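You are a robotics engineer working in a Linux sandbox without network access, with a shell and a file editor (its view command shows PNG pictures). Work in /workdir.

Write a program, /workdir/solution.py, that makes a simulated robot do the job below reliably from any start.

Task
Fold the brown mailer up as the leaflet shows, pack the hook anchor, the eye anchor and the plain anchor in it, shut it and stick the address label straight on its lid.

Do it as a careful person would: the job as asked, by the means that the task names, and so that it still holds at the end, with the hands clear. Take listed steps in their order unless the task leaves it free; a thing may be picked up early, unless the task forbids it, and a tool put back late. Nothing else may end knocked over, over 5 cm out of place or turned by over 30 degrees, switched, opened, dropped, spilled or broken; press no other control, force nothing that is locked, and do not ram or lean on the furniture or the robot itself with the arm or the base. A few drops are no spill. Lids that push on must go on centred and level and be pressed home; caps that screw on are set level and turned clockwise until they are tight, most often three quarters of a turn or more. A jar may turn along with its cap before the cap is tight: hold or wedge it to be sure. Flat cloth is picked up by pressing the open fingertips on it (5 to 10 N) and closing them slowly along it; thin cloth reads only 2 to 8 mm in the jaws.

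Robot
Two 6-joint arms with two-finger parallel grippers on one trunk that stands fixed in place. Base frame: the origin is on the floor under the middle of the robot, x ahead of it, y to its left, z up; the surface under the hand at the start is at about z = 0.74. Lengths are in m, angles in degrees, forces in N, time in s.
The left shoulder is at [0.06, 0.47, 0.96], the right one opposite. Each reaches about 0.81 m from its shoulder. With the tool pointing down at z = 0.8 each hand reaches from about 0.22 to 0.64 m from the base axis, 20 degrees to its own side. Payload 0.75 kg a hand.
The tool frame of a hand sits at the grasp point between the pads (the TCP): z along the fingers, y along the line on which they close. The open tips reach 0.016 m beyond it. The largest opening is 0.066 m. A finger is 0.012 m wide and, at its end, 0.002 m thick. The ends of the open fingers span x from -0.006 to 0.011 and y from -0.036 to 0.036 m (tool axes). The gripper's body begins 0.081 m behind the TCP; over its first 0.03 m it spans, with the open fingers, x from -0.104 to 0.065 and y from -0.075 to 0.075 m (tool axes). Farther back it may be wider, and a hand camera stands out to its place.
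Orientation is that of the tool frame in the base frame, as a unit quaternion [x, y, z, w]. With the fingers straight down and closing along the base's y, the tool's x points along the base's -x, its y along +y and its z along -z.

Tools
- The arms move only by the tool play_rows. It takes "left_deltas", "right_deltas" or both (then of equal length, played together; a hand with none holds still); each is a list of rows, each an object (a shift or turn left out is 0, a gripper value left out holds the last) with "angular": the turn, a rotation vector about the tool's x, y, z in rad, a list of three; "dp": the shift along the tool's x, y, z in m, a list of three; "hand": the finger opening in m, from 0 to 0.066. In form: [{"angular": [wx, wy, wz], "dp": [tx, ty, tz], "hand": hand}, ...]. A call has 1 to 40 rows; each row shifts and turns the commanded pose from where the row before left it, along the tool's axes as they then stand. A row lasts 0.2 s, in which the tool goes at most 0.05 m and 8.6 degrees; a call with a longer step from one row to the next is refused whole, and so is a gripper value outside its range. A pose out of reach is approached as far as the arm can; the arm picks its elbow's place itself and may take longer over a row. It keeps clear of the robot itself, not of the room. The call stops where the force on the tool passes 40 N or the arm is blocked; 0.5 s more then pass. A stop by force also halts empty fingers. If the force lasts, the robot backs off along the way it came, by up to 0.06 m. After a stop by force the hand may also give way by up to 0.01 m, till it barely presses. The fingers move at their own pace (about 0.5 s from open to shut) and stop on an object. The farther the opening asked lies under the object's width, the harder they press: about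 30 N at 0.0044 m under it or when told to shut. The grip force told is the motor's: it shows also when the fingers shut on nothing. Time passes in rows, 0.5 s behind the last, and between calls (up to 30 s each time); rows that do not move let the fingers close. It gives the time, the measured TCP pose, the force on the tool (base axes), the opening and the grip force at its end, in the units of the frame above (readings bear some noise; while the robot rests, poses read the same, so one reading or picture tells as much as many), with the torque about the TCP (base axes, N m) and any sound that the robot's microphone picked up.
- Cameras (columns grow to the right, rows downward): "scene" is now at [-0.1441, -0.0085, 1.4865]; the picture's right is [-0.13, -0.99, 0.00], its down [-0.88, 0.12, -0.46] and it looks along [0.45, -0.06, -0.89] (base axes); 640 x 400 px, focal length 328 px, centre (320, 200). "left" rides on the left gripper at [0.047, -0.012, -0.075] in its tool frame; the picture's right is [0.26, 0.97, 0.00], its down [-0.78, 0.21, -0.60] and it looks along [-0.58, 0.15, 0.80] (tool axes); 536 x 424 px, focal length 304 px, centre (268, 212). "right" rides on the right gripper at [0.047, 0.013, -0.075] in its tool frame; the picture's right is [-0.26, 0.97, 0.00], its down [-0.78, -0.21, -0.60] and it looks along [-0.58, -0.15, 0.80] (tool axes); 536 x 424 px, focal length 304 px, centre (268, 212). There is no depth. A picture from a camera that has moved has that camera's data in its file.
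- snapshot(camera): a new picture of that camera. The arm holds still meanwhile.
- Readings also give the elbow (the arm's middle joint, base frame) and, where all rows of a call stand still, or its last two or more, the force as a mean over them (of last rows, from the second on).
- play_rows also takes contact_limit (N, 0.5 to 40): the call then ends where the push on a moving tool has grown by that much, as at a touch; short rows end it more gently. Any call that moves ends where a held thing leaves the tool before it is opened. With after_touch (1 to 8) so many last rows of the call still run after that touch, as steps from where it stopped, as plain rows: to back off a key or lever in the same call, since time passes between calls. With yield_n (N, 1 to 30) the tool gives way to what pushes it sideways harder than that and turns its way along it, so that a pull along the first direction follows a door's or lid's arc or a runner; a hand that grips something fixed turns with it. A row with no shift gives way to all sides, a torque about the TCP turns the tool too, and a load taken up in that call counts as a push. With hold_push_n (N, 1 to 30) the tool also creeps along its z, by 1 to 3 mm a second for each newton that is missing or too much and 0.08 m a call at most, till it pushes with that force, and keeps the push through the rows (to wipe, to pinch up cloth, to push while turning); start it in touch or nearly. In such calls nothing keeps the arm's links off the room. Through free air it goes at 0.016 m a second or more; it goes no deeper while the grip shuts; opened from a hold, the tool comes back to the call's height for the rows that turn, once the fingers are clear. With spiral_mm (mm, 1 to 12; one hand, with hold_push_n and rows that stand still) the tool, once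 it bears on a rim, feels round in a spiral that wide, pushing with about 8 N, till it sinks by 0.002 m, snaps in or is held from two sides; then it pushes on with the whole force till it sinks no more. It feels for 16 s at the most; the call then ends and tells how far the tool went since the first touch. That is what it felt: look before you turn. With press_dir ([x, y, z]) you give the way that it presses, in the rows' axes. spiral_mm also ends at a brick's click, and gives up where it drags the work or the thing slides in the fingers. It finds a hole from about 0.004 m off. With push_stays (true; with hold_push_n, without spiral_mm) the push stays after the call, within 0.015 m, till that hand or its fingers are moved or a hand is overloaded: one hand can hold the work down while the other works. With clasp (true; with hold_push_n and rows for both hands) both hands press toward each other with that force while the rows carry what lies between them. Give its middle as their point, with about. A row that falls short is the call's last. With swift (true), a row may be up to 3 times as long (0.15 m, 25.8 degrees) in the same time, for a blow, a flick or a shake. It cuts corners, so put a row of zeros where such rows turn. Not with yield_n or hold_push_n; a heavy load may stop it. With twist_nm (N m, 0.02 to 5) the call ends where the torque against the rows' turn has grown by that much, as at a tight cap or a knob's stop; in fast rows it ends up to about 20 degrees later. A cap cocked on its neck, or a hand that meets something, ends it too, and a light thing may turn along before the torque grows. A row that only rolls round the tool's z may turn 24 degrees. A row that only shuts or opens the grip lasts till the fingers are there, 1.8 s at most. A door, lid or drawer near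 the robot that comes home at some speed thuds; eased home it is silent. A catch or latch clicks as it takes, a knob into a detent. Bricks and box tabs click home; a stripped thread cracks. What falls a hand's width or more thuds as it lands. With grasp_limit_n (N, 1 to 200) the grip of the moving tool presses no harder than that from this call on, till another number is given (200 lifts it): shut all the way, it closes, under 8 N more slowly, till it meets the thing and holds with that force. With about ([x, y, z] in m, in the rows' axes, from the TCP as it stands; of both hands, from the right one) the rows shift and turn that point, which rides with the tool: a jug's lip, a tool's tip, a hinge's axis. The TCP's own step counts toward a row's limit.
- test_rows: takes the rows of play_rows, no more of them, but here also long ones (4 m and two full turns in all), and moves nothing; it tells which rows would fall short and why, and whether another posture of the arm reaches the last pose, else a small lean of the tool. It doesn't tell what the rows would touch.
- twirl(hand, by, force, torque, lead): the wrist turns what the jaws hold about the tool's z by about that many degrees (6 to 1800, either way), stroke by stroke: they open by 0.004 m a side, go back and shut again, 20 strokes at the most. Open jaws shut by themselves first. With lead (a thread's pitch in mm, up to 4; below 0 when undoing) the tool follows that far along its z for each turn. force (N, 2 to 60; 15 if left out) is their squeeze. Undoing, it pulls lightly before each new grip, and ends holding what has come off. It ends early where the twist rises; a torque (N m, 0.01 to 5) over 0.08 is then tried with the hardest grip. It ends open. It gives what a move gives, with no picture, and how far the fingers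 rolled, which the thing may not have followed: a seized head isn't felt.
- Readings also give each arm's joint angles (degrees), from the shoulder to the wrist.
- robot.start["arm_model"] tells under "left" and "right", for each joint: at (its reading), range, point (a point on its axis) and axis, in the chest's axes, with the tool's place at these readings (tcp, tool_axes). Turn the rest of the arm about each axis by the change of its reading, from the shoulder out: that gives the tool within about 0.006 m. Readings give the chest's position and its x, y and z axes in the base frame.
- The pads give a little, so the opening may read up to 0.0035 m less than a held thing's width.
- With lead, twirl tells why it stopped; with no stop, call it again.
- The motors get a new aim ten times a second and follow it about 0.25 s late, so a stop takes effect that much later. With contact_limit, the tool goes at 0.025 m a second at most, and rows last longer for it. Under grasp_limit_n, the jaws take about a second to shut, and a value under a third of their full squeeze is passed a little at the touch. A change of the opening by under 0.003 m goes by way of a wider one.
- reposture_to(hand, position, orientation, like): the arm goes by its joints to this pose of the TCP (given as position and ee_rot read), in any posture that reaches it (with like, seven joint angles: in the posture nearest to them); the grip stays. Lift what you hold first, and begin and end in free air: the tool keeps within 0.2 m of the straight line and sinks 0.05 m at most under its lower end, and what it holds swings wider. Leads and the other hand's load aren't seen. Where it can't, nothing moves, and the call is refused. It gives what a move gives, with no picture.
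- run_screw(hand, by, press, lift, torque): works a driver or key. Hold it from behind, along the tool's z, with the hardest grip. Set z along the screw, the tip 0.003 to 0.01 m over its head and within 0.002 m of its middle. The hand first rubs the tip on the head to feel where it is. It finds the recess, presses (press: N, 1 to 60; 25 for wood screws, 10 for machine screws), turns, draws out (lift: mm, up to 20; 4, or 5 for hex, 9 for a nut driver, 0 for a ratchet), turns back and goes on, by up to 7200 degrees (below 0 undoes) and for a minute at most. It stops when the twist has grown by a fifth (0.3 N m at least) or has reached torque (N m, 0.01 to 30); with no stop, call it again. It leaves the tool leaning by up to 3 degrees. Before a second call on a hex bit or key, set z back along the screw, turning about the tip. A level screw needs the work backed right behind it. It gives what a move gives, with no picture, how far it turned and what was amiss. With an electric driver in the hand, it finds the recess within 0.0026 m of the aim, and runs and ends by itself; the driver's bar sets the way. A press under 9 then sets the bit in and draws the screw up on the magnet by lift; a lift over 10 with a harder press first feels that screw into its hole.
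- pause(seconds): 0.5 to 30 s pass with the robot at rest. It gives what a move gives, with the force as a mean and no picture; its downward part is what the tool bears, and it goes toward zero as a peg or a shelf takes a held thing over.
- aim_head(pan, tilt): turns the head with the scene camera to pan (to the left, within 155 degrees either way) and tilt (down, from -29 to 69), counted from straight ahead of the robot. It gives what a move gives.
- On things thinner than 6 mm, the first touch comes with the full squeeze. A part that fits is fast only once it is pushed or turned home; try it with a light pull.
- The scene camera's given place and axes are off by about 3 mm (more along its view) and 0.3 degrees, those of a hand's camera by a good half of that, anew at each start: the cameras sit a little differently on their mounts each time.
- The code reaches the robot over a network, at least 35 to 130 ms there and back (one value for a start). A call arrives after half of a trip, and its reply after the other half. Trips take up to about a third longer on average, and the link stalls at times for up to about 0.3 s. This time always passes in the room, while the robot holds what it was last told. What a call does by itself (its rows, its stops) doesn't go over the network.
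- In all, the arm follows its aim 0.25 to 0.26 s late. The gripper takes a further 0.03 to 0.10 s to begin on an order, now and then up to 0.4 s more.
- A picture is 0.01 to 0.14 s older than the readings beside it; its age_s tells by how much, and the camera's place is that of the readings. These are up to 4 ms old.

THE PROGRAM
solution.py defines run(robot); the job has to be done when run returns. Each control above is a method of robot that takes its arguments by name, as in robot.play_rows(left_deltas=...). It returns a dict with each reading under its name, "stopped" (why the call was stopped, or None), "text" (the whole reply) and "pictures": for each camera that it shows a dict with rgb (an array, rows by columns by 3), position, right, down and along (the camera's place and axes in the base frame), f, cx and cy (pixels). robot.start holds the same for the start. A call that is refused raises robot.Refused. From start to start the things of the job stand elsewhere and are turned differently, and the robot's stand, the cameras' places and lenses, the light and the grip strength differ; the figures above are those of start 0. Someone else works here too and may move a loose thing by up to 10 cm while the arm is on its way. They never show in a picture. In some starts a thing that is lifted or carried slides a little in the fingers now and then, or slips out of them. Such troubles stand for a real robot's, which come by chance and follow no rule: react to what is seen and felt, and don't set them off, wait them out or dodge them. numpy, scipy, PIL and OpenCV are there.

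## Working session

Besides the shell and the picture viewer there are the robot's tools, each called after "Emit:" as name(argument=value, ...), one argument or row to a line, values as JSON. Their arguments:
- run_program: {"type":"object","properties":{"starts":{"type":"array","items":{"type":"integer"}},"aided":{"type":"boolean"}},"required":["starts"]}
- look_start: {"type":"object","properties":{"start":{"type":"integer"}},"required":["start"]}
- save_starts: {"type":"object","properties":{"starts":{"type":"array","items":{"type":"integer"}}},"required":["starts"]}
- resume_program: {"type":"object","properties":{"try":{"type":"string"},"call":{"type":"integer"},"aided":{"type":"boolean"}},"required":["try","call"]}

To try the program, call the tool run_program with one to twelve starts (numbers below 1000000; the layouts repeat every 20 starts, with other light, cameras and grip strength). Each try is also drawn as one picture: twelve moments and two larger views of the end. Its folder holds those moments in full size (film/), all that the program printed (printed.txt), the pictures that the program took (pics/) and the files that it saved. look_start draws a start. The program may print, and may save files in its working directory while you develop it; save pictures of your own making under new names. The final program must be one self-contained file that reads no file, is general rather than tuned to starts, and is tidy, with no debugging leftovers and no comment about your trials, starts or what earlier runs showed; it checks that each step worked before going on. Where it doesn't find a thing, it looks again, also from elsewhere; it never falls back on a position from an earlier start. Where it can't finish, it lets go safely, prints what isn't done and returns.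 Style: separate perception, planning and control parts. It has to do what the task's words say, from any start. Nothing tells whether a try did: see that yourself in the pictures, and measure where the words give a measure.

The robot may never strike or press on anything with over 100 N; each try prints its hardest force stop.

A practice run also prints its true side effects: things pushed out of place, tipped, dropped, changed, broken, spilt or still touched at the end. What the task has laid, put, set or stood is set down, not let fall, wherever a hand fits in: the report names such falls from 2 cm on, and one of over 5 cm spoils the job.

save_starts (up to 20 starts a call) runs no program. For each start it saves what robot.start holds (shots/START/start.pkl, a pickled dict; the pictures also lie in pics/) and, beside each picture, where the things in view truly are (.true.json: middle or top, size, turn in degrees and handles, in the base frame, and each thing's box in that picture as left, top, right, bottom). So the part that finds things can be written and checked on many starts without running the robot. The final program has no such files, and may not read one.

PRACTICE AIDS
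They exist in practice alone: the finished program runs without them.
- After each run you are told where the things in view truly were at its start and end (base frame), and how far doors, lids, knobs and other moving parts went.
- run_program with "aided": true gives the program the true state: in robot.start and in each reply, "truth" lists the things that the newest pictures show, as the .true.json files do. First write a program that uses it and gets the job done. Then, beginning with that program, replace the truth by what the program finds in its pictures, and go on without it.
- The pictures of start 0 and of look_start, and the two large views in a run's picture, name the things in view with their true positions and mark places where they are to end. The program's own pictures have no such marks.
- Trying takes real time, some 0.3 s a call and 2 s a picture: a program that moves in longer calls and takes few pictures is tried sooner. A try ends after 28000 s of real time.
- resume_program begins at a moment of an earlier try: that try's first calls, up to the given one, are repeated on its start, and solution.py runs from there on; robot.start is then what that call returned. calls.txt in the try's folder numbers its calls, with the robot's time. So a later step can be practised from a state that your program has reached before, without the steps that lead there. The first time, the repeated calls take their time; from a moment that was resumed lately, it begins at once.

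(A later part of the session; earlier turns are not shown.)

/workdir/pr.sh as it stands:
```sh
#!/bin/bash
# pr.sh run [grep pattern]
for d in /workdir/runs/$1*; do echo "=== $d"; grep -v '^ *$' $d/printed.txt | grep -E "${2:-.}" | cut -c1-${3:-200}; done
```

```bash
cd /workdir; cat src/a_geom.py; cat src/z_dev.py
```

```text
"""Folds a roll-end mailer, packs three anchors in it, shuts it and labels it.

Lengths are in mm and angles in degrees. The mailer's frame has its origin on the table
under the middle of the base, u (x) toward the lid, v (y) to the left and z up.
"""
import re
from collections import namedtuple
from copy import copy
from functools import partial
from itertools import product

import cv2
import numpy as np
from scipy import ndimage
from scipy.optimize import minimize
from scipy.spatial.distance import cdist
from scipy.spatial.transform import Rotation

# ======================================================================================
# Geometry
# ======================================================================================

U, V, Z = np.eye(3)
LEFT, RIGHT, SCENE = 1, -1, 0
HAND = {LEFT: 'left', RIGHT: 'right'}
TABLE = 740.0


def vec(*values):
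    return np.array(values, float)


def unit(v):
    return np.asarray(v, float) / np.linalg.norm(v)


def at_most(v, length):
    return v * min(1, length / max(np.linalg.norm(v), 1e-9))


def sin(angle):
    return np.sin(np.radians(angle))


def cos(angle):
    return np.cos(np.radians(angle))


def atan2(y, x):
    return np.degrees(np.arctan2(y, x))


def wrap(angle):
    return (angle + 180) % 360 - 180


def steps(start, end, most):
    """Evenly spaced values after start, up to and with end, at most `most` apart."""
    return np.linspace(start, end, max(1, int(np.ceil(abs(end - start) / most))) + 1)[1:]


def turn(axis, angle):
    """Rotation matrix about a unit axis."""
    cross = np.array([[0, -axis[2], axis[1]], [axis[2], 0, -axis[0]], [-axis[1], axis[0], 0]])
    return np.eye(3) + sin(angle) * cross + (1 - cos(angle)) * cross @ cross


def rotvec(matrix):
    return Rotation.from_matrix(matrix).as_rotvec()


def from_rotvec(vector):
    return Rotation.from_rotvec(vector).as_matrix()


class Pose(namedtuple('Pose', 'p R')):
    """A place and an orientation; also the map from that frame to its parent's."""

    def __matmul__(self, other):
        return Pose(self.p + self.R @ other.p, self.R @ other.R)

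    def __call__(self, points):
        return np.asarray(points, float) @ self.R.T + self.p

    @property
    def inv(self):
        return Pose(-self.R.T @ self.p, self.R.T)

    @property
    def yaw(self):
        return atan2(self.R[1, 0], self.R[0, 0])


WORLD = Pose(np.zeros(3), np.eye(3))


def planar(x, y, yaw=0, z=0):
    return Pose(vec(x, y, z), turn(Z, yaw))


def on_table(x, y, yaw=0, height=0):
    return planar(x, y, yaw, TABLE + height)


def hinged(point, axis, angle):
    """The motion that turns by angle about a line."""
    R = turn(axis, angle)
    return Pose(point - R @ point, R)


def between(a, b, share):
    return Pose(a.p + share * (b.p - a.p), a.R @ from_rotvec(share * rotvec(a.R.T @ b.R)))


def in_steps(poses, shift, spin):
    """Poses along a path, at most so many mm and degrees apart."""
    result = list(poses[:1])
    for a, b in zip(poses, poses[1:]):
        count = max(np.linalg.norm(b.p - a.p) / shift,
                    np.degrees(np.linalg.norm(rotvec(a.R.T @ b.R))) / spin, 1e-6)
        result += [between(a, b, share) for share in steps(0, 1, 1 / count)]
    return result


class Block(namedtuple('Block', 'pose half top')):
    """An upright box on the table: the pose of its middle, its half sides and its height."""

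    def distance(self, points):
        aside = (np.abs(self.pose.inv(points)[..., :2]) - self.half).max(-1)
        return np.maximum(aside, points[..., 2] - TABLE - self.top)


def tool(back, closing):
    """Hand orientation from the direction fingertip-to-wrist and the line of closing.

    The hand's camera lies on the side back x closing, its bulky housing opposite."""
    z = -unit(back)
    y = unit(closing - z * (closing @ z))
    return np.column_stack([np.cross(y, z), y, z])


def lean(toward, angle):
    """The vertical, leant by angle toward a level direction."""
    return cos(angle) * Z + sin(angle) * np.asarray(toward, float)


# ======================================================================================
# The arms' kinematics
# ======================================================================================

TIP = vec(3.6, 0, 16)                   # the shut fingertips, from the TCP in tool axes
UPPER_ARM, FOREARM, WRIST_TO_TCP = vec(59.55, 0, 300), 300.0, 200.0
JOINT_LOW, JOINT_HIGH = vec(-175, -104, 14, -175, -105, -175), vec(175, 70, 178, 175, 126, 175)


def shoulder(side):
    return vec(60, 470 * side, 960)


def chain(side, q):
    """Fingertip pose, and each joint's place and axis, at joint angles q."""
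    p, R, joints = shoulder(side), np.eye(3), []
    links = (0 * Z, UPPER_ARM, FOREARM * Z, 0 * Z, 0 * Z, WRIST_TO_TCP * Z + TIP)
    for axis, angle, link in zip((-side * Z, V, V, -side * Z, V, -side * Z), q, links):
        joints.append((p, R @ axis))
        R = R @ turn(axis, angle)
        p = p + R @ link
    return Pose(p, R), joints


def forward(side, q):
    return chain(side, q)[0]


def jacobian(side, q):
    """Fingertip shift per radian of each joint."""
    tip, joints = chain(side, q)
    return np.column_stack([np.cross(axis, tip.p - p) for p, axis in joints])


def postures(side, pose):
    """Joint angles for a fingertip pose, by the sign of the wrist's bend; none if too far."""
    wrist = pose(-TIP - WRIST_TO_TCP * Z) - shoulder(side)
    upper, kink = np.linalg.norm(UPPER_ARM), atan2(UPPER_ARM[0], UPPER_ARM[2])
    bend = (wrist @ wrist - upper ** 2 - FOREARM ** 2) / (2 * upper * FOREARM)
    if abs(bend) > 1:
        return {}
    bend = np.degrees(np.arccos(bend))
    yaw = atan2(wrist[1], wrist[0])
    lift = (atan2(np.hypot(*wrist[:2]), wrist[2]) - kink
            - atan2(FOREARM * sin(bend), upper + FOREARM * cos(bend)))
    M = (turn(Z, yaw) @ turn(V, lift + bend + kink)).T @ pose.R
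    q = vec(-side * yaw, lift, bend + kink, -side * atan2(M[1, 2], M[0, 2]),
            np.degrees(np.arccos(np.clip(M[2, 2], -1, 1))), -side * atan2(M[2, 1], -M[2, 0]))
    return {1: q, -1: wrap(q + vec(0, 0, 0, 180, -2 * q[4], 180))}


def allowed(q, margin=0):
    return q is not None and (q > JOINT_LOW + margin).all() and (q < JOINT_HIGH - margin).all()


def inverse(side, pose, near):
    """Joint angles for a fingertip pose, in the posture next to `near`; None if too far."""
    options = [near + wrap(q - near) for q in postures(side, pose).values()]
    return min(options, key=lambda q: np.abs(q - near).sum(), default=None)


def follow(side, q, poses, margin=0):
    """The joint angles after going straight through the poses; None if the arm can't."""
    for pose in in_steps(poses, 30, 8):
        last, q = q, inverse(side, pose, q)
        if not allowed(q, margin) or np.abs(q - last).max() > 35:
            return None
    return q


def hand_points(gap):
    """Points all over a hand, from its fingertips."""
    slices = [(-5 - 0.36 * s, 5 + 0.36 * s, gap / 2 + 2 + 0.46 * s, s) for s in range(0, 61, 12)]
    slices += [(-34, 25, 75, 92), (-34, 25, 75, 122), (-106, -30, 35, 100), (-106, -30, 35, 150),
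               (25, 60, 25, 80), (-34, 30, 45, 170)]
    return np.array([(x, y, -s) for low, high, half, s in slices
                     for x in np.linspace(low, high, 3) for y in np.linspace(-half, half, 5)])


# ======================================================================================
# The mailer
# ======================================================================================

CARD = 3.0
WALL_U, EAR_V, SIDE_V, WING_V = 56.5, 95.0, 98.3, 87.0     # creases of the flat blank
TOP_V, INNER_V, INNER_END = 156.5, 163.2, 218.5
LID_U, FLAP_U, FLAP_END = 114.6, 223.7, 275.5
FRONT, BACK = -1, 1
WALLS = {FRONT: 'front', BACK: 'back'}

Panel = namedtuple('Panel', 'parent point axis outline')


def build_panels():
    """Every panel's parent, crease and outline (u, v) in the flat blank, parents first."""
    panels = {}

    def add(name, parent, point, outward, outline):
        panels[name] = Panel(parent, vec(*point, CARD / 2), np.cross(outward, Z),
                             np.array(outline, float))

    def mirrored(half):
        return half + [(u, -v) for u, v in reversed(half)]

    add('base', None, (0, 0), U, mirrored([(-WALL_U, SIDE_V), (WALL_U, SIDE_V)]))
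    add('front', 'base', (-WALL_U, 0), -U, mirrored(
        [(-104, 0.1), (-107, 7.5), (-LID_U, 10.5), (-LID_U, EAR_V), (-WALL_U, EAR_V)]))
    add('back', 'base', (WALL_U, 0), U, mirrored([(WALL_U, EAR_V), (LID_U, EAR_V)]))
    add('lid', 'back', (LID_U, 0), U, mirrored([(LID_U, WING_V), (FLAP_U, WING_V)]))
    add('flap', 'lid', (FLAP_U, 0), U, mirrored(
        [(FLAP_U, 82), (253.5, 82), (262, 80.3), (269, 75.5), (273.8, 68.5), (FLAP_END, 60)]))
    ear = [(59, EAR_V), (59, 144), (63, 148), (96.5, 148), (110.5, 123), (112.5, EAR_V)]
    wing = [(118, WING_V), (121, 100), (128, 111), (140, 123), (152, 131), (163, 135.5),
            (200, 135.5), (216, WING_V)]
    for side in (LEFT, RIGHT):
        def strip(v0, half0, v1, half1):
            return [(-half0, side * v0), (-half1, side * v1), (half1, side * v1),
                    (half0, side * v0)]

        for end, wall in WALLS.items():
            add(('ear', end, side), wall, (0, side * EAR_V), side * V,
                [(end * u, side * v) for u, v in ear])
        add(('wing', side), 'lid', (0, side * WING_V), side * V, [(u, side * v) for u, v in wing])
        add(('outer', side), 'base', (0, side * SIDE_V), side * V,
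            strip(SIDE_V, 57.5, TOP_V, 57.5))
        add(('top', side), ('outer', side), (0, side * TOP_V), side * V,
            strip(TOP_V, 57.5, INNER_V, 54))
        add(('inner', side), ('top', side), (0, side * INNER_V), side * V,
            strip(INNER_V, 54, INNER_END, 52))
    return panels


PANELS = build_panels()
NAMES = list(PANELS)


def lineage(name):
    """A panel and those by which it hangs on the base."""
    return [] if name is None else [name] + lineage(PANELS[name].parent)


def children(name):
    return [other for other in NAMES if PANELS[other].parent == name]


def fold(angles):
    """For each panel, the motion from the flat blank to where these angles put it."""
    places = {}
    for name, panel in PANELS.items():
        places[name] = (places.get(panel.parent, WORLD)
                        @ hinged(panel.point, panel.axis, angles.get(name, 0)))
    return places


def folded(name, angles):
    return fold(angles)[name]


# ---------------------------------------------------------------- development harness
import pickle, glob, sys, time, traceback
np.set_printoptions(precision=1,suppress=True,linewidth=200)
SH={'front wall':('F','front'),'back wall':('B','back'),'lid':('Lid','lid'),'tuck flap':('T','flap'),'left front ear':('lfe',('ear',-1,1)),'right front ear':('rfe',('ear',-1,-1)),'left back ear':('lbe',('ear',1,1)),'right back ear':('rbe',('ear',1,-1)),'left outer wall':('Lo',('outer',1)),'right outer wall':('Ro',('outer',-1)),'left wall top':('Lt',('top',1)),'right wall top':('Rt',('top',-1)),'left inner wall':('Li',('inner',1)),'right inner wall':('Ri',('inner',-1)),'left lid wing':('lw',('wing',1)),'right lid wing':('rw',('wing',-1))}
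class Spy:
    def __init__(s,robot,n=0):
        s.r=robot; s.start=robot.start; s.n=n; s.Refused=robot.Refused; s.T={}; s.seen=set(); s.note(robot.start); s.last=robot.start
    def note(s,r):
        if 'truth' in r:
            s.seen={t['name'] for t in r['truth']}
            for t in r['truth']: s.T[t['name']]=t
    def __getattr__(s,k):
        f=getattr(s.r,k)
        def g(**a):
            try: r=f(**a)
            except s.Refused as e: print('  !! refused',k,str(e)[:300]); raise
            s.n+=1; s.note(r); s.pic=r['pictures'][a['camera']] if k=='snapshot' else None; s.last=r if 'clock' in r else s.last
            x=[l for l in r['text'].split('\n') if any(w in l for w in('short','sound','click','thud','heard'))]
            if r['stopped'] or x: print('  !!',s.n,(r['stopped'] or '')[:130],[l[:150] for l in x if l not in (r['stopped'] or '')])
            return r
        return g
    def box(s):
        t=s.T['brown mailer']; return on_table(1000*t['centre'][0],1000*t['centre'][1],t['yaw']+90)
CLASSES={c.__name__:c for c in (Arm,Arms,Eyes,Hands,Belief,Job,Pose,Block)}
def pack(x):
    if isinstance(x,(Pose,Block)): return {'@nt':type(x).__name__,'v':[pack(v) for v in x]}
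    if isinstance(x,dict): return {k:pack(v) for k,v in x.items()}
    if isinstance(x,list): return [pack(v) for v in x]
    if isinstance(x,(Arm,Belief)): return {'@ob':type(x).__name__,'v':pack(x.__dict__)}
    return x
def unpack(x):
    if isinstance(x,dict) and '@nt' in x: return CLASSES[x['@nt']](*map(unpack,x['v']))
    if isinstance(x,dict) and '@ob' in x: o=object.__new__(CLASSES[x['@ob']]); o.__dict__=unpack(x['v']); return o
    if isinstance(x,dict): return {k:unpack(v) for k,v in x.items()}
    if isinstance(x,list): return [unpack(v) for v in x]
    return x
def plain(o): return pack({k:({a.name for a in v} if k=='picked' else v) for k,v in o.__dict__.items() if not isinstance(v,(Spy,Arms,Eyes,Hands,Belief))})
def save(job,index):
    s=job.arms.robot
    pickle.dump(dict(arms=plain(job.arms),eyes=plain(job.eyes),job=plain(job),belief=pack(job.belief.__dict__),T=s.T,index=index),open(f'st{s.n}.pkl','wb'))
def load(robot,run_,n):
    d=pickle.load(open(glob.glob(f'/workdir/runs/{run_}*/st{n}.pkl')[0],'rb')); job=Job(Spy(robot,n)); job.arms.robot.T={**d['T'],**job.arms.robot.T}
    for k,o in (('arms',job.arms),('eyes',job.eyes),('job',job),('belief',job.belief)): o.__dict__.update(unpack(d[k]))
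    job.picked={a for a in ANCHORS if a.name in job.picked}
    return job,d['index']
def report(B,s,before=None):
    o=''
    if 'brown mailer' in s.seen:
        t=s.box(); e=t.inv@B.place; o+=f' err({e.p[0]:.1f},{e.p[1]:.1f},{e.p[2]:.1f},{e.yaw:.1f}) at({t.p[0]:.0f},{t.p[1]:.0f},{wrap(t.yaw):.0f})'
        if s.T['brown mailer']['tilt']: o+=f" TILT{s.T['brown mailer']['tilt']}"
    for k,(v,key) in SH.items():
        if 'brown mailer '+k in s.seen:
            t=s.T['brown mailer '+k]['now']; b=B.angles[key]
            if abs(t-b)>4 or (before is not None and before[key]>4.5) or (key=='back' and t>1 and before is not None and LAST.get('B')!=round(t) and not LAST.update(B=round(t))): o+=f" {v}{b:.0f}/{t:.0f}"+('?' if B.doubts[key]>5 else '')
        elif B.doubts[key]>=5 or (before is not None and before[key]>4.5): o+=f" {v}{B.angles[key]:.0f}"+('?' if B.doubts[key]>5 else '')
    return o
def squeeze(p): return {**p,'rgb':cv2.imencode('.png',np.asarray(p['rgb']))[1]}
LAST={}
_track=track
def track(*a,**k):
    LAST['fit']=f=_track(*a,**k); return f
def logged(name):
    f=getattr(Belief,name)
    def g(self,view,*a):
        s=LAST['spy']; before=dict(self.doubts); state=pack(dict(self.__dict__)); t=time.process_time(); LAST['depth']=LAST.get('depth',0)+1
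        state=pickle.loads(pickle.dumps(state))
        try: ok=f(self,view,*a)
        finally: LAST['depth']-=1
        if not LAST['depth']:
            fit=LAST['fit']; who='search' if name=='search' else CAMERAS[a[0]]
            pickle.dump(dict(pic=squeeze(s.pic),belief=state,args=pack(list(a)),T=s.T,seen=s.seen,kind=name,gap=LAST['job'].arms.arm[a[0]].width if name=='see' and a[0] else 0),open(f'v{s.n}.pkl','wb'))
            print(f"{s.n} {who} {'ok' if ok else 'NO'} {fit.score:.2f}/{fit.pieces}"+report(self,s,before)+(f' {time.process_time()-t:.0f}s' if name=='search' else ''))
        return ok
    setattr(Belief,name,g)
logged('see'); logged('search')
_play=Hands.play
def play(self,part,*plans,**k):
    try: _play(self,part,*plans,**k)
    finally:
        if part in LOGPARTS:
            A=self.arms; fr=sys._getframe(1); names=[]
            while fr and fr.f_code.co_name not in('attempt','counted'): names.append(f'{fr.f_code.co_name}:{fr.f_lineno}'); fr=fr.f_back
            o=f'{A.robot.n}   {part} {names[-1] if names else ""}'
            for p in plans:
                side=p.side; x=A.at(side).p; e=x-A.goal(side).p; F=A.frame.R.T@A.arm[side].felt
                o+=f" {HAND[side][0]}({x[0]:.0f},{x[1]:.0f},{x[2]:.0f}) e({e[0]:.1f},{e[1]:.1f},{e[2]:.1f}) F({F[0]:.0f},{F[1]:.0f},{F[2]:.0f}) w{A.arm[side].width:.1f}"
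            if part=='work' or max(np.linalg.norm(A.at(p.side).p-A.goal(p.side).p) for p in plans)>(4 if part=='near' else 14): print(o)
Hands.play=play; LOGPARTS=('work','near','hover')
def spy_on(name,truth):
    f=globals()[name]
    def g(view,*a,**k):
        r=f(view,*a,**k); s=LAST['spy']; score,pose=r if name=='find_anchor' else (0,r)
        if name!='find_feeder' or a:
            pickle.dump(dict(pic=squeeze(s.pic),pose=pack(view.pose),args=pack([tuple(x)[:1] if isinstance(x,Anchor) else x for x in a]),T=s.T,kind=name),open(f'f{s.n}.pkl','wb'))
        t=truth(s,a); o=''
        if pose is not None and t is not None: e=t.inv@pose; o=f'err({e.p[0]:.1f},{e.p[1]:.1f},{e.p[2]:.1f},{e.yaw:.1f})'
        if name!='find_feeder' or a or pose is None or (t is not None and np.linalg.norm(e.p)>8): print(f'{s.n} {name} {score:.2f}',None if pose is None else pose.p.round(),o)
        return r
    globals()[name]=g
def t_anchor(s,a):
    if a[0].name+' anchor' not in s.seen: return None
    t=s.T[a[0].name+' anchor']; d=vec(cos(t['yaw']),sin(t['yaw']),0); return Pose(1000*vec(*t['centre'])+(33-a[0].length/2)*d,turn(Z,t['yaw']))
def t_label(s,a):
    if 'address label' not in s.seen: return None
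    t=s.T['address label']; return Pose(1000*vec(*t['centre']),turn(Z,t['yaw']+90))
spy_on('find_anchor',t_anchor); spy_on('find_feeder',t_label); spy_on('find_label',t_label)
def run(robot):
    job,first=load(robot,*RESUME) if RESUME else (Job(Spy(robot)),0)
    LAST['job']=job; s=LAST['spy']=job.arms.robot; steps_=job.steps(); summary=[]
    for index in range(first,len(steps_)):
        name,step=steps_[index]
        if UNTIL and UNTIL in name: break
        save(job,index); print(f'## {s.n} {name} t={s.last["clock"]:.0f}'); count=[0]
        def counted(): count[0]+=1; step()
        try: ok=job.attempt(name,counted)
        except Exception: traceback.print_exc(file=sys.stdout); ok=False
        if count[0]!=1 or not ok: summary.append(f'{name} x{count[0]}'+('' if ok else ' FAILED'))
        if not ok: break
    else: index+=1
    save(job,index)
    try: job.hands.park()
    except Exception as e: print(e)
    print('\n'*3+' '*2200); print('END',s.n,f'step {index}/{len(steps_)} t={s.last["clock"]:.0f}',summary)
```

```bash
cd /workdir; cat src/b_percept.py
```

```text
# ======================================================================================
# Perception: pictures, and the mailer in them
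# ======================================================================================

FINGER_SLICES = (((-5.5, 5.5), (0, 2), -0.5), ((-10, 7.5), (0, 7), 12), ((-22, 16), (2, 19), 45),
                 ((-30, 20), (4, 38), 62), ((-30, 20), (6, 46), 85))


class View:
    """A picture with its camera, whose pose is in the base frame."""

    def __init__(self, picture):
        axes = np.column_stack([picture[key] for key in ('right', 'down', 'along')])
        self.pose = Pose(1000 * vec(*picture['position']), Rotation.from_matrix(axes).as_matrix())
        self.f, self.centre = picture['f'], vec(picture['cx'], picture['cy']) - 0.5
        self.rgb = np.asarray(picture['rgb'])[..., :3].astype(np.float32)
        log = np.log(self.rgb + 6)
        self.light = log.mean(2)
        self.warmth = log[..., 0] - log[..., 2]
        smooth, tint = (cv2.GaussianBlur(x, (0, 0), 1) for x in (self.rgb, self.warmth))
        dark = smooth.max(2) < 75
        black = dark & (tint < np.percentile(tint[dark], 35) + 0.3) if dark.any() else dark
        black = cv2.morphologyEx(black.astype(np.uint8), cv2.MORPH_OPEN, np.ones((4, 4)))
        self.robot = cv2.dilate(black, np.ones((7, 7))).astype(np.float32)

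    def cover_fingers(self, mount, gap):
        """Marks where a hand's camera sees its own fingers."""
        for flip in (1, -1):
            corners = [(x, flip * (gap / 2 + y), -back)
                       for xs, ys, back in FINGER_SLICES for x in xs for y in ys]
            pixels = np.clip(self.pixels(mount.inv(corners)), -4000, 4000).astype(np.int32)
            cv2.fillConvexPoly(self.robot, cv2.convexHull(pixels), 1)

    def pixels(self, points):
        """Pixels of points given in the camera's frame."""
        return points[..., :2] / np.maximum(points[..., 2:], 1) * self.f + self.centre

    def project(self, points):
        return self.pixels(self.pose.inv(points))

    def rays(self, pixels):
        pixels = np.asarray(pixels, float)
        rays = np.concatenate([(pixels - self.centre) / self.f, np.ones_like(pixels[..., :1])], -1)
        return rays @ self.pose.R.T

    def cast(self, pixels, height):
        """Where the rays through pixels meet a level plane."""
        rays = self.rays(pixels)
        return self.pose.p + rays * (height - self.pose.p[2]) / rays[..., 2:]

    @staticmethod
    def sample(image, pixels, outside=np.nan):
        flat = pixels.reshape(len(pixels), -1, 2).astype(np.float32)
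        values = cv2.remap(np.asarray(image, np.float32), flat[..., 0], flat[..., 1],
                           cv2.INTER_LINEAR, borderValue=(outside,) * 4)
        return values.reshape(pixels.shape[:-1] + image.shape[2:])


def build_marks():
    """The lines of each panel: (start, end, whether it is the panel's crease)."""
    marks = {name: [] for name in PANELS}
    for name, panel in PANELS.items():
        creases = [other for key, other in PANELS.items() if name in (key, other.parent)
                   and other.parent is not None]
        outline = np.c_[panel.outline, np.full(len(panel.outline), CARD / 2)]
        if np.cross(outline, np.roll(outline, -1, 0))[:, 2].sum() < 0:
            outline = outline[::-1]
        for a, b in zip(outline, np.roll(outline, -1, 0)):
            on = [c for c in creases
                  if np.abs(np.cross(np.array([a, b]) - c.point, c.axis)).max() < 0.1]
            if not on or on[0] is panel:
                marks[name].append((a, b, bool(on)))
    return marks


MARKS = build_marks()


def within(outline, points, margin):
    """Which points lie inside a convex outline, or within margin of it."""
    hull = cv2.convexHull(outline.astype(np.float32))[:, 0]
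    sides = np.roll(hull, -1, 0) - hull
    normals = sides[:, ::-1] * [1, -1] / np.linalg.norm(sides, axis=1, keepdims=True)
    return ((points[:, None, :2] - hull) * normals).sum(2).max(1) < margin


class Sketch:
    """Short pieces of the mailer's lines that a camera sees; `seen` is the mailer's pose
    in the camera's frame."""

    def __init__(self, view, seen, angles, panels=NAMES):
        self.pitch = np.clip(7000 / np.linalg.norm(seen.p), 8, 14)
        eye, places = seen.inv.p, fold(angles)
        rows = [row for name in panels for mark in MARKS[name]
                for row in self.cut(view, seen @ places[name], name, angles.get(name, 0), *mark)]
        self.count = len(rows)
        if rows:
            self.owner, self.beside, self.flat, self.along, self.scored = map(np.array, zip(*rows))
            shown = ~self.hidden(self.place(self.flat, angles), eye, places)
            for key in ('owner', 'beside', 'flat', 'along', 'scored'):
                setattr(self, key, getattr(self, key)[shown])
            self.count = int(shown.sum())

    def cut(self, view, seen, name, angle, a, b, crease):
        """The pieces of one line, moved out to where it shows on the thick card."""
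        along, sight = unit(b - a), seen.inv.p - (a + b) / 2
        outward, offset = np.cross(along, Z), np.sign(sight[2]) * Z
        if crease and angle > 12:
            inside = turn(PANELS[name].axis, -angle / 2) @ Z
            hollow = min(sight[2], sight @ turn(PANELS[name].axis, -angle) @ Z) > 0
            offset = inside / max(cos(angle / 2), 0.5) if hollow else -1.2 * inside
        elif abs(sight[2]) < 0.08 * np.linalg.norm(sight) and sight @ outward < 0:
            return []
        dense = np.linspace(a, b, int(np.linalg.norm(b - a)) + 2) + CARD / 2 * offset
        local = seen(dense)
        pixels = view.pixels(local)
        walked = np.r_[0, np.cumsum(np.linalg.norm(np.diff(pixels, axis=0), axis=1))]
        count = min(int(walked[-1] / self.pitch + 0.6), len(dense))
        middles = np.searchsorted(walked, (np.arange(count) + 0.5) * walked[-1] / max(count, 1))
        beside = NAMES.index(PANELS[name].parent if crease else name)
        return [(NAMES.index(name), beside, dense[i], along, crease and angle <= 12)
                for i in np.unique(middles)
                if local[i, 2] > 30 and (np.abs(pixels[i] / view.centre - 1) < 1).all()]

    def hidden(self, points, eye, places):
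        result = np.zeros(len(points), bool)
        for index, name in enumerate(NAMES):
            p, e = (places[name].inv(x) - CARD / 2 * Z for x in (points, eye))
            crosses = (p[:, 2] * e[2] < 0) & (self.owner != index) & (self.beside != index)
            p = p[crosses]
            result[crosses] |= within(PANELS[name].outline,
                                      p + (e - p) * p[:, 2:] / (p[:, 2:] - e[2]), 1.5)
        return result

    def place(self, flat, angles):
        points, places = np.empty_like(flat), fold(angles)
        for index in np.unique(self.owner):
            points[self.owner == index] = places[NAMES[index]](flat[self.owner == index])
        return points


def saturated(x):
    return x ** 2 / (1 + x ** 2)


class Probes(Sketch):
    """A sketch with the lines that the picture shows within `reach` pixels of each piece."""

    MOST_LINES = 10

    def __init__(self, view, seen, angles, reach, panels=NAMES):
        super().__init__(view, seen, angles, panels)
        self.view = view
        if not self.count:
            return

        def pixels(flat):
            return view.pixels(seen(self.place(flat, angles)))

        self.origin = pixels(self.flat)
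        tangent = pixels(self.flat + 0.5 * self.along) - self.origin
        tangent /= np.linalg.norm(tangent, axis=1, keepdims=True)
        self.normal = tangent @ [[0, 1], [-1, 0]]
        outward = pixels(self.flat + np.cross(self.along, Z)) - self.origin
        self.normal *= np.where((outward * self.normal).sum(1) < 0, -1, 1)[:, None]
        rim = pixels(self.flat * [1, 1, -1] + CARD * Z) - self.origin
        shows_rim = ((rim * self.normal).sum(1) > 1.5) & (self.owner == self.beside)
        self.noise = np.hypot(0.8, 0.6 * view.f / seen(self.place(self.flat, angles))[:, 2])
        self.across = np.arange(-reach - 6, reach + 6.1, 0.5)
        grid = (self.origin[:, None, None] + self.across[:, None, None] * self.normal[:, None, None]
                + np.linspace(-0.43, 0.43, 7)[:, None] * self.pitch * tangent[:, None, None])
        self.free = ndimage.minimum_filter1d(view.sample(view.robot, grid, 1).max(2) < 0.5, 5, 1)
        strength = self.respond(grid, shows_rim) * self.free
        best = np.argsort(-strength, 1)[:, :self.MOST_LINES]
        self.offsets, self.strength = self.across[best], np.take_along_axis(strength, best, 1)

    def respond(self, grid, shows_rim):
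        """0 to 1 across each piece: how much it looks like a scored line, or like an edge."""
        light, warmth = (self.view.sample(image, grid, 0).mean(2)
                         for image in (self.view.light, self.view.warmth))
        scale = self.pitch / 14
        line = (ndimage.gaussian_filter1d(light, 7 * scale, 1)
                - ndimage.gaussian_filter1d(light, 2 * scale, 1))
        step, tint = (ndimage.gaussian_filter1d(x, 2.2 * scale, 1, order=1) for x in (light, warmth))
        step = np.where(shows_rim[:, None] & (step > 0), 0, step)
        raw = np.where(self.scored[:, None], line / 0.02, np.hypot(step / 0.012, tint / 0.010))
        return ((raw == ndimage.maximum_filter1d(raw, 5, 1)) & (raw > 0.3)) * saturated(raw)

    def shifts(self, seen, angles):
        """How far each piece lies from where it was probed, across its line."""
        pixels = self.view.pixels(seen(self.place(self.flat, angles)))
        return ((pixels - self.origin) * self.normal).sum(1)

    def nearness(self, shifts, spread):
        return self.strength * np.exp(-0.5 * ((self.offsets - shifts[..., None]) / spread[:, None]) ** 2)

    def scores(self, shifts, slack=1.2):
        """How well each piece lies on a line; NaN where the picture can't tell."""
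        index = np.clip(np.searchsorted(self.across, shifts), 0, len(self.across) - 1)
        return np.where(self.free[np.arange(self.count), index],
                        self.nearness(shifts, slack * self.noise).max(-1), np.nan)


def nudged(pose, x):
    """A pose shifted by x[:3] and turned by x[3:6] in its own axes."""
    return pose @ Pose(x[:3], from_rotvec(np.radians(x[3:6])))


def slope(function, x, h=0.01):
    base = function(x)
    return np.column_stack([(function(x + h * e) - base) / h for e in np.eye(len(x))])


CHANCE = 0.3        # the score of a piece that lies anywhere
Fit = namedtuple('Fit', 'x information score pieces merit panels')


def found(fit):
    return fit.score > 0.55 and fit.merit > 7


def track(view, seen, angles, prior, loose=(), panels=NAMES):
    """Fits the mailer to a picture: a nudge of `seen`, then changes of the loose creases.

    `prior` is the covariance of these. Many guesses drawn from it are let settle on the
    lines near them; the best one is probed anew."""
    def state(x):
        changed = {name: angles.get(name, 0) + d for name, d in zip(loose, x[6:])}
        return nudged(seen, x), {**angles, **changed}

    x, stiffness, random = np.zeros(len(prior)), np.linalg.inv(prior), np.random.default_rng(0)
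    for reach, count, share in ((60, 150, 1.2), (20, 40, 0.3), (6, 1, 0)):
        probes = Probes(view, *state(x), reach, panels)
        if probes.count < 6:
            return Fit(x, 0 * prior, 0, 0, 0, {})
        J = slope(lambda y: probes.shifts(*state(y)), x)
        guesses = x + random.multivariate_normal(0 * x, share ** 2 * prior, count)
        guesses[0] = x
        for blur in np.geomspace(reach / 7, 0.3, 9):
            spread = np.hypot(blur, probes.noise)
            near = probes.nearness((guesses - x) @ J.T, spread)
            total = near.sum(2)
            aim = (near * probes.offsets).sum(2) / np.maximum(total, 1e-9) + J @ x
            weighted = J.T * (total / (total + 0.15) / (1.3 * spread) ** 2)[:, None]
            information = weighted @ J
            guesses = np.linalg.solve(information + stiffness, weighted @ aim[..., None])[..., 0]
        scores = probes.scores((guesses - x) @ J.T)
        merits = np.nansum(scores - CHANCE, 1) - 0.4 * (guesses @ stiffness * guesses).sum(1)
        best = np.argmax(merits)
        x = guesses[best]
    scores, shown = scores[best], np.isfinite(scores[best])
    swung = np.where(probes.owner == probes.beside, probes.owner, probes.beside)
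    return Fit(x, information[best], scores[shown].sum() / max(shown.sum(), 1), shown.sum(), merits[best],
               {name: scores[shown & (swung == index)] for index, name in enumerate(NAMES)})


def belies(fit, name):
    """Whether the picture lacks the lines of a panel that should be in view."""
    scores = fit.panels[name]
    return len(scores) >= 4 and scores.mean() < 0.35


def scan(view, seen, angles, name):
    """The angle at which a crease puts its panel best on the picture's lines, or None."""
    index, merits = NAMES.index(name), {}
    for angle in range(-20, 126, 4):
        probes = Probes(view, seen, {**angles, name: angle}, 10, [name, *children(name)])
        if probes.count:
            scores = probes.scores(np.zeros(probes.count), 2)[probes.beside == index]
            merits[angle] = np.nansum(scores - 1.4 * CHANCE)
    best = max(merits, key=merits.get, default=None)
    return best if merits and merits[best] > 1.2 else None


def line_maps(view, count):
    """For `count` directions, how near each pixel is to a line that runs that way."""
    maps = []
    y, x = np.mgrid[-7:8, -7:8]
    for angle in np.arange(count) * 180 / count:
        along, across = x * cos(angle) + y * sin(angle), y * cos(angle) - x * sin(angle)
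        narrow, wide = (np.exp(-(along / 3) ** 2 / 2 - (across / s) ** 2 / 2) for s in (0.7, 2))
        narrow, wide = narrow / narrow.sum(), wide / wide.sum()
        line = cv2.filter2D(view.light, -1, wide - narrow)
        step = cv2.filter2D(view.light, -1, narrow * across)
        maps.append(saturated(np.hypot(np.maximum(line, 0) / 0.015, step / 0.025)))
    maps = np.array(maps)
    maps = np.maximum(maps - maps.mean(0), 0)
    maps = [cv2.GaussianBlur(cv2.dilate(m, np.ones((3, 3))), (0, 0), 0.8) for m in maps]
    return [(m - cv2.GaussianBlur(m, (0, 0), 6)) * (1 - view.robot) for m in maps]


def sweep(view, around, angles, reach, spin, panels, count=4):
    """The likeliest places of the mailer within `reach` mm and `spin` degrees of one."""
    maps, rated = line_maps(view, 12), []
    shifts = np.mgrid[-reach:reach + 1:8, -reach:reach + 1:8, 0:1].reshape(3, -1).T
    for yaw in np.arange(-spin, spin + 1, 5):
        place = around @ planar(0, 0, yaw)
        sketch = Sketch(view, view.pose.inv @ place, angles, panels)
        points = place(sketch.place(sketch.flat, angles))
        tangent = (view.project(place(sketch.place(sketch.flat + sketch.along, angles)))
                   - view.project(points))
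        ways = np.round(atan2(tangent[:, 1], tangent[:, 0]) / 180 * len(maps)) % len(maps)
        total = sum(view.sample(maps[int(way)], view.project(shifts[:, None] + points[ways == way]),
                                0).sum(1) for way in np.unique(ways))
        rated.append((total.max(), Pose(place.p + shifts[np.argmax(total)], place.R)))
    return [place for _, place in sorted(rated, key=lambda item: -item[0])[:count]]


def nominal_mount(side):
    """A hand camera's pose from the fingertips."""
    axes = [[0.2563 * side, 0.9666, 0], [-0.7754, 0.2059 * side, -0.597],
            [-0.577, 0.1528 * side, 0.8023]]
    return Pose(vec(43.6, -12.45 * side, -91.5), Rotation.from_matrix(np.transpose(axes)).as_matrix())


FINGER_OUTLINE = np.array([[6.8, 40.4, -11.5], [5.1, 32.9, 0.5], [-4.95, 32.6, -0.2],
                           [-9.65, 33.95, -12.2]])


def measure_mount(view, side):
    """Where a hand camera truly sits, from the outline of the open fingertips."""
    nominal = nominal_mount(side)
    light = cv2.GaussianBlur(np.exp(view.light), (0, 0), 1.2)

    def misfit(shift):
        total = 0
        for flip in (1, -1):
            corners = view.pixels(Pose(nominal.p + shift, nominal.R).inv(FINGER_OUTLINE * [1, flip, 1]))
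            for a, b in zip(corners, corners[1:]):
                normal = unit(b - a) @ [[0, 1], [-1, 0]]
                normal *= np.sign((a - corners.mean(0)) @ normal)
                line = np.linspace(a, b, 9)[1:-1]
                outer, inner = view.sample(light, np.array([line + normal, line - normal]), 0)
                total += np.mean(outer - inner)
        return 0.2 * shift @ shift - total

    guesses = np.mgrid[-3:4:1.5, -3:4:1.5, -3:4:3].reshape(3, -1).T
    best = minimize(misfit, min(guesses, key=misfit) + 0.3, method='Powell', options={'xtol': 0.01})
    return Pose(nominal.p + best.x, nominal.R)


SURE, UNKNOWN = 5, 90       # doubts about a crease's angle
CREEP = 2                   # how far a bent crease may move between two looks


class Belief:
    """A Kalman filter over both arms' joint offsets, the mailer's place (x, y, z, yaw) and
    the error of the scene camera's pose; and the angles of the mailer's creases."""

    OFFSETS = {LEFT: slice(0, 6), RIGHT: slice(6, 12), SCENE: slice(16, 22)}

    def __init__(self):
        self.x = np.r_[np.zeros(14), TABLE, np.zeros(7)]
        self.P = np.diag(np.r_[[0.6, 0.6, 0.6, 2.5, 2, 3] * 2, 0, 0, 2, 0, 3, 3, 5, [0.3] * 3] ** 2)
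        self.mount = {side: nominal_mount(side) for side in HAND}
        self.angles = dict.fromkeys(NAMES, 0.0)
        self.doubts = dict.fromkeys(NAMES, 0.0)

    def offsets(self, side):
        return self.x[self.OFFSETS[side]].copy()

    @staticmethod
    def place_of(x):
        return Pose(x[12:15].copy(), turn(Z, x[15]))

    @property
    def place(self):
        return self.place_of(self.x)

    def put(self, pose, shift, spin):
        """The mailer is about at this pose, give or take so many mm and degrees."""
        self.x[[12, 13, 15]] = pose.p[0], pose.p[1], pose.yaw
        self.P[[12, 13, 15], [12, 13, 15]] += vec(shift, shift, spin) ** 2

    def doubt(self, shift, spin):
        self.put(self.place, shift, spin)

    def camera(self, side, reading, x=None):
        """A camera's true pose, from its arm's joint angles or the scene camera's read pose."""
        offsets = (self.x if x is None else x)[self.OFFSETS[side]]
        if side == SCENE:
            return nudged(reading, offsets)
        return forward(side, reading + offsets) @ self.mount[side]

    def expect(self, name, angle, doubt):
        """A crease is about at this angle; with a doubt of UNKNOWN it may be anywhere."""
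        self.angles[name], self.doubts[name] = angle, doubt

    def known(self):
        """The panels whose places are known."""
        return [name for name in NAMES if all(self.doubts[n] < UNKNOWN for n in lineage(name))]

    def see(self, view, side, reading):
        """Takes in a picture; tells whether the mailer is found in it.

        A crease that is not where it was expected is looked for at all angles."""
        for name, doubt in self.doubts.items():
            self.doubts[name] = doubt and max(doubt, CREEP)
        fit, accept = self.fit(view, side, reading)
        belied = [name for name in self.known() if self.doubts[name] >= SURE
                  and (not found(fit) or belies(fit, name))]
        if belied:
            self.doubts.update(dict.fromkeys(belied, UNKNOWN))
            fit, accept = self.fit(view, side, reading)
        if not found(fit):
            return False
        accept()
        seen, before = self.camera(side, reading).inv @ self.place, self.known()
        for name in NAMES if side != SCENE else ():
            if self.doubts[name] == UNKNOWN and PANELS[name].parent in self.known():
                angle = scan(view, seen, self.angles, name)
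                if angle is not None:
                    self.expect(name, angle, SURE)
        if self.known() != before:
            self.fit(view, side, reading)[1]()
        return True

    def fit(self, view, side, reading):
        """The mailer's fit to a picture, and a function that takes it into the belief."""
        loose = [name for name in self.known() if self.doubts[name]]
        P = self.P.copy()
        if side != SCENE:
            joints = np.arange(len(P))[self.OFFSETS[side]]
            P[joints, joints] += vec(0.05, 0.06, 0.06, 0.15, 0.12, 0.15) ** 2
        seen = self.camera(side, reading).inv @ self.place

        def nudge(x):
            change = seen.inv @ self.camera(side, reading, x).inv @ self.place_of(x)
            return np.r_[change.p, np.degrees(rotvec(change.R))]

        H = slope(nudge, self.x)
        prior = np.diag(np.r_[np.zeros(6), [self.doubts[name] for name in loose]] ** 2)
        prior[:6, :6] = H @ P @ H.T + np.diag([0.1] * 3 + [0.01] * 3)
        fit = track(view, seen, self.angles, prior, loose, self.known())

        def accept():
            gain = P @ H.T @ np.linalg.inv(prior[:6, :6])
            after = np.linalg.inv(np.linalg.inv(prior) + fit.information)
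            self.x = self.x + gain @ fit.x[:6]
            self.P = P - gain @ (prior - after)[:6, :6] @ gain.T
            for name, change, variance in zip(loose, fit.x[6:], np.diag(after)[6:]):
                self.expect(name, self.angles[name] + change, np.sqrt(variance))

        return fit, accept

    def search(self, view, around, reach, spin):
        """Looks for the mailer all around a pose, in the scene camera's picture."""
        reading, view.pose = view.pose, self.camera(SCENE, view.pose)
        fits = [(track(view, view.pose.inv @ place, self.angles, np.diag(vec(6, 6, 2, 0.3, 0.3, 3) ** 2),
                       panels=self.known()), place)
                for place in sweep(view, around, self.angles, reach, spin, self.known())]
        fit, place = max(fits, key=lambda pair: pair[0].merit)
        view.pose = reading
        if not found(fit):
            return False
        self.put(nudged(place, fit.x), 8, 3)
        return self.see(view, SCENE, reading)
```

```bash
cd /workdir; ./pr.sh 058_start19 . 190; cat runs/058_start19/calls.txt | wc -l
```

```text
=== /workdir/runs/058_start19
## 0 gauge the arms t=0
3 search ok 0.69/100 err(-1.2,4.4,0.2,-0.5) at(255,-74,-5) 11s
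5 left ok 0.72/120 err(0.6,-2.6,0.2,-0.5) at(255,-74,-5)
6 right ok 0.75/147 err(-2.7,2.7,-0.3,-1.1) at(255,-74,-5)
8 left ok 0.67/151 err(-2.2,-1.1,0.5,-0.7) at(255,-74,-5)
9 right ok 0.63/98 err(-2.9,1.1,-0.7,-1.0) at(255,-74,-5)
11 left ok 0.74/76 err(-3.3,0.8,-0.4,-0.9) at(255,-74,-5)
12 right ok 0.76/103 err(-3.4,1.1,-0.3,-0.9) at(255,-74,-5)
## 12 raise the front wall t=32
14 search ok 0.68/100 err(-3.4,0.9,-0.3,-0.7) at(255,-74,-5) 4s
16 left ok 0.66/42 err(-5.1,2.7,0.7,-1.1) at(255,-74,-5)
17 right ok 0.71/105 err(-4.9,2.4,0.6,-1.0) at(255,-74,-5)
19   work raise_wall:1962 l(223,251,7) e(5.7,3.6,4.1) F(-3,3,9) w0.0 r(179,1,5) e(8.3,-2.5,2.2) F(-2,-7,10) w0.1
22 search ok 0.77/126 err(-2.9,2.3,0.6,-0.5) at(334,21,4) 4s
24 right ok 0.77/139 err(-3.1,2.7,0.4,-0.6) at(334,21,4)
27   work raise_wall:1964 r(-78,-111,19) e(1.6,2.3,1.8) F(0,-9,24) w59.2
29 right ok 0.75/141 err(-2.6,1.7,0.4,-0.9) at(336,19,3) rfe11/15
32 left ok 0.73/122 err(-3.0,1.0,0.8,-0.7) at(336,19,3)
33   near raise_wall:1969 l(29,32,21) e(3.7,2.2,0.7) F(-6,6,4) w0.0
34   work raise_wall:1969 l(22,27,7) e(-2.5,-2.7,1.6) F(-0,-4,16) w0.0
36 right ok 0.72/99 err(-3.9,1.2,0.7,-1.2) at(336,20,3)
  !! 38 stopped in row 9 (right hand): the force on the tool passed its limit at 42 N (the readings are from after the stop); the commande []
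38   work raise_wall:1972 r(-76,-144,16) e(0.0,0.0,0.0) F(-1,0,3) w36.2
Trying to raise the front wall: a hand was stopped on its way.
48 search ok 0.78/101 err(-4.5,0.8,0.7,0.0) at(336,24,2) F0? rfe14? 4s
50 right ok 0.68/190 err(-5.1,0.4,0.9,-0.2) at(336,24,2) F-1/0 rfe15/15
52   hover raise_wall:1969 l(17,33,83) e(-7.7,3.0,-11.7) F(-7,7,3) w65.9
53 left ok 0.71/123 err(-5.3,0.3,1.0,-0.1) at(336,24,2)
54   near raise_wall:1969 l(25,32,16) e(0.1,1.9,-4.0) F(-6,5,5) w0.0
55   work raise_wall:1969 l(24,30,7) e(-0.9,-0.4,1.6) F(-0,-4,18) w0.0
57 right ok 0.72/109 err(-5.0,1.5,0.9,-0.2) at(336,23,2)
59   work raise_wall:1972 r(-79,-112,20) e(-3.9,-0.4,-2.8) F(-0,1,-12) w3.3
60   near raise_wall:1974 r(-75,-112,24) e(-12.9,2.8,-3.0) F(-1,5,-0) w8.2
61   work raise_wall:1979 r(-53,-121,20) e(-13.5,-5.3,-1.3) F(-17,-16,13) w4.6
65 right ok 0.83/79 err(-5.1,0.4,0.9,-0.5) at(337,25,1) F84/85 lfe-13/-9 rfe3/3
## 65 raise the back wall t=169
67 search ok 0.80/125 err(-4.2,0.7,0.9,-0.2) at(337,25,1) 4s
70 left ok 0.71/80 err(-5.1,0.1,1.3,-0.1) at(337,25,1)
71 right ok 0.77/73 err(-5.1,0.4,1.4,-0.0) at(337,25,1)
73   work raise_wall:1962 l(-26,134,5) e(-0.3,-1.4,2.3) F(-1,0,11) w0.2 r(-1,-136,4) e(5.6,-2.3,0.9) F(2,-2,7) w0.0
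78 search ok 0.80/125 err(-4.9,0.6,1.4,-1.1) at(336,26,6) 4s
80 right ok 0.75/124 err(-4.4,0.7,1.3,-1.1) at(336,26,6)
83   work raise_wall:1964 r(81,-115,17) e(1.0,-1.1,-0.4) F(-4,-13,22) w56.9
85 right ok 0.76/85 err(-4.2,1.4,1.3,-0.8) at(337,26,5) rbe12/12
90 left ok 0.73/126 err(-4.8,1.3,1.4,-0.7) at(337,26,5)
92   work raise_wall:1969 l(5,20,6) e(-0.0,0.2,0.6) F(-1,-2,15) w0.0
94 right ok 0.72/133 err(-6.5,2.1,1.4,-0.7) at(337,26,5)
96   work raise_wall:1972 r(79,-113,22) e(5.8,-1.4,-1.6) F(-10,-3,1) w4.6
97   near raise_wall:1974 r(70,-119,24) e(4.2,-1.8,0.3) F(10,7,-6) w6.7
101   work raise_wall:1978 l(-19,205,5) e(0.8,0.7,-0.3) F(-3,1,13) w0.1
102   work raise_wall:1979 r(47,-121,23) e(6.9,-6.1,2.1) F(7,3,-4) w4.2
106 right ok 0.69/111 err(-6.2,2.1,1.4,-0.7) at(335,24,6) B85 rbe3/3
## 106 fold the ears in on the right t=296
110 search ok 0.82/122 err(-5.0,1.4,1.4,-1.0) at(335,24,6) 4s
113 left ok 0.71/79 err(-5.3,0.9,1.6,-0.8) at(335,24,6)
114 right ok 0.75/78 err(-5.3,1.1,1.6,-0.7) at(335,24,6)
116   work fold_ears:1994 l(-12,174,5) e(4.1,1.7,1.6) F(0,1,12) w0.2 r(6,-95,4) e(-0.4,1.5,1.2) F(-4,-6,6) w0.1
121 search ok 0.82/123 err(-4.0,1.6,1.6,-0.3) at(341,62,9) 4s
124 right ok 0.74/91 err(-4.1,1.2,1.7,-0.1) at(341,62,9) B81/81
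127   work fold_ears:1995 r(-7,-179,21) e(-0.7,2.2,-0.9) F(0,-10,24) w60.6
129 right ok 0.69/89 err(-6.4,1.4,1.6,0.1) at(347,63,7) Ri10/10
131 left ok 0.69/98 err(-5.4,1.2,1.7,0.1) at(347,63,7)
133   work fold_ears:1996 l(-14,35,6) e(-1.4,-0.4,0.5) F(1,-1,16) w0.0
137 right ok 0.80/77 err(-6.7,3.5,1.7,0.1) at(347,63,7)
139   work fold_ears:2001 r(33,-61,15) e(1.8,-2.0,-0.9) F(-4,-7,6) w0.0
142 right ok 0.74/143 err(-6.3,2.6,1.6,-0.2) at(347,63,7) B79/79 rbe91
144 right ok 0.63/64 err(-5.9,1.4,1.5,-0.3) at(347,64,7)
146   work fold_ears:2001 r(-27,-62,14) e(2.4,-2.5,-2.1) F(5,2,-1) w0.2
149 right ok 0.70/144 err(-6.4,1.2,1.5,-0.2) at(347,64,7) rfe89
## 150 roll the side on the right t=436
154 search ok 0.85/121 err(-5.2,1.1,1.5,-0.2) at(347,63,7) 3s
157 left ok 0.71/80 err(-5.5,0.9,1.6,-0.1) at(347,63,7)
158 right ok 0.74/91 err(-5.3,1.2,1.6,-0.1) at(347,63,7)
160   work roll_side:2015 l(-29,138,5) e(-1.0,0.0,2.1) F(-2,1,8) w0.0 r(-42,-130,3) e(-4.7,1.2,-0.2) F(-1,0,6) w0.0
165 search ok 0.84/122 err(-5.1,0.9,1.6,-0.6) at(328,63,6) 4s
167 left ok 0.81/94 err(-5.0,0.8,1.7,-0.4) at(328,63,6)
169   work roll_side:2016 l(-13,35,6) e(-0.1,-0.1,0.5) F(1,-4,12) w0.0
172 right ok 0.75/119 err(-5.8,1.0,1.7,-0.7) at(328,63,6)
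175   work roll_side:2020 r(-7,-73,125) e(0.9,-0.4,-0.8) F(-5,-7,1) w65.8
180 right ok 0.86/68 err(-4.9,1.5,1.7,-1.2) at(328,64,6) Ro42 Ri14/13
183   work roll_side:2026 r(-14,-97,18) e(-6.3,-1.8,-11.9) F(-8,-12,-1) w9.4
185 right NO 0.68/13 err(0.2,3.9,1.7,1.8) at(323,61,3) B79/81 Ro90/51? Rt80/33 Ri100/66
185 right NO 0.75/12 err(0.2,3.9,1.7,1.8) at(323,61,3) Ro90/51? Rt80/33 Ri100/66
Trying to roll the side on the right: the mailer does not look as expected.
195 search ok 0.87/94 err(-4.7,1.5,1.7,-1.3) at(324,64,4) Ro90? 2s
197 right ok 0.54/150 err(-4.6,1.4,1.7,-1.3) at(324,64,4) B80/80 Ro50/50 Rt81/33 Ri100/66
199 left ok 0.81/100 err(-4.5,1.3,1.7,-1.2) at(324,64,4) Rt79/33 Ri100/66
201   work roll_side:2016 l(-13,35,5) e(0.2,0.3,-0.1) F(-0,-3,14) w0.0
203 right ok 0.63/82 err(-6.1,-0.4,1.7,-1.4) at(325,64,4) Rt79/33 Ri100/66
  !! 205 stopped in row 32 (right hand): the force on the tool passed its limit at 40 N (the readings are from after the stop); the command []
205   work roll_side:2026 r(-7,-58,75) e(0.0,0.0,0.0) F(5,8,0) w55.6
Trying to roll the side on the right: a hand was stopped on its way.
216 search ok 0.84/98 err(-4.8,1.2,1.6,-1.0) at(324,64,4) Ro47? Rt79? Ri100? 2s
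218 right ok 0.73/151 err(-5.2,1.1,1.6,-1.0) at(324,64,4) B84/84 Ro52/51 Rt25/33 Ri72/66
220 left ok 0.75/111 err(-5.5,0.6,1.7,-1.0) at(324,64,4) Ri74/66
222   work roll_side:2016 l(-12,34,5) e(0.8,-1.3,-0.1) F(3,-7,10) w0.0
224 right ok 0.74/81 err(-4.3,2.6,1.7,-1.2) at(323,64,4) Rt27/33 Ri71/66
  !! 226 stopped in row 31 (right hand): the force on the tool passed its limit at 40 N (the readings are from after the stop); the command []
226   work roll_side:2026 r(-6,-61,76) e(0.0,0.0,0.0) F(5,8,2) w58.5
Trying to roll the side on the right: a hand was stopped on its way.
237 search ok 0.85/93 err(-5.6,0.5,1.7,-0.2) at(323,67,3) Ro51? Rt27? Ri71? 2s
239 right ok 0.74/151 err(-5.5,0.8,1.7,-0.3) at(323,67,3) B84/85 rfe90/86 Ro51/51 Rt28/33 Ri69/66
241 left ok 0.79/112 err(-5.5,0.4,1.8,-0.2) at(323,67,3) Ri71/66
243   work roll_side:2016 l(-11,36,5) e(1.9,0.9,0.0) F(-1,-2,14) w0.0
245 right ok 0.72/77 err(-5.9,0.6,1.8,-0.3) at(322,67,3) rfe90/86
  !! 247 stopped in row 31 (right hand): the force on the tool passed its limit at 40 N (the readings are from after the stop); the command []
247   work roll_side:2026 r(-7,-62,77) e(0.0,0.0,0.0) F(3,5,1) w59.3
Trying to roll the side on the right: a hand was stopped on its way.
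END 257 step 4/17 t=713 ['raise the front wall x2', 'roll the side on the right x4 FAILED']
257
```

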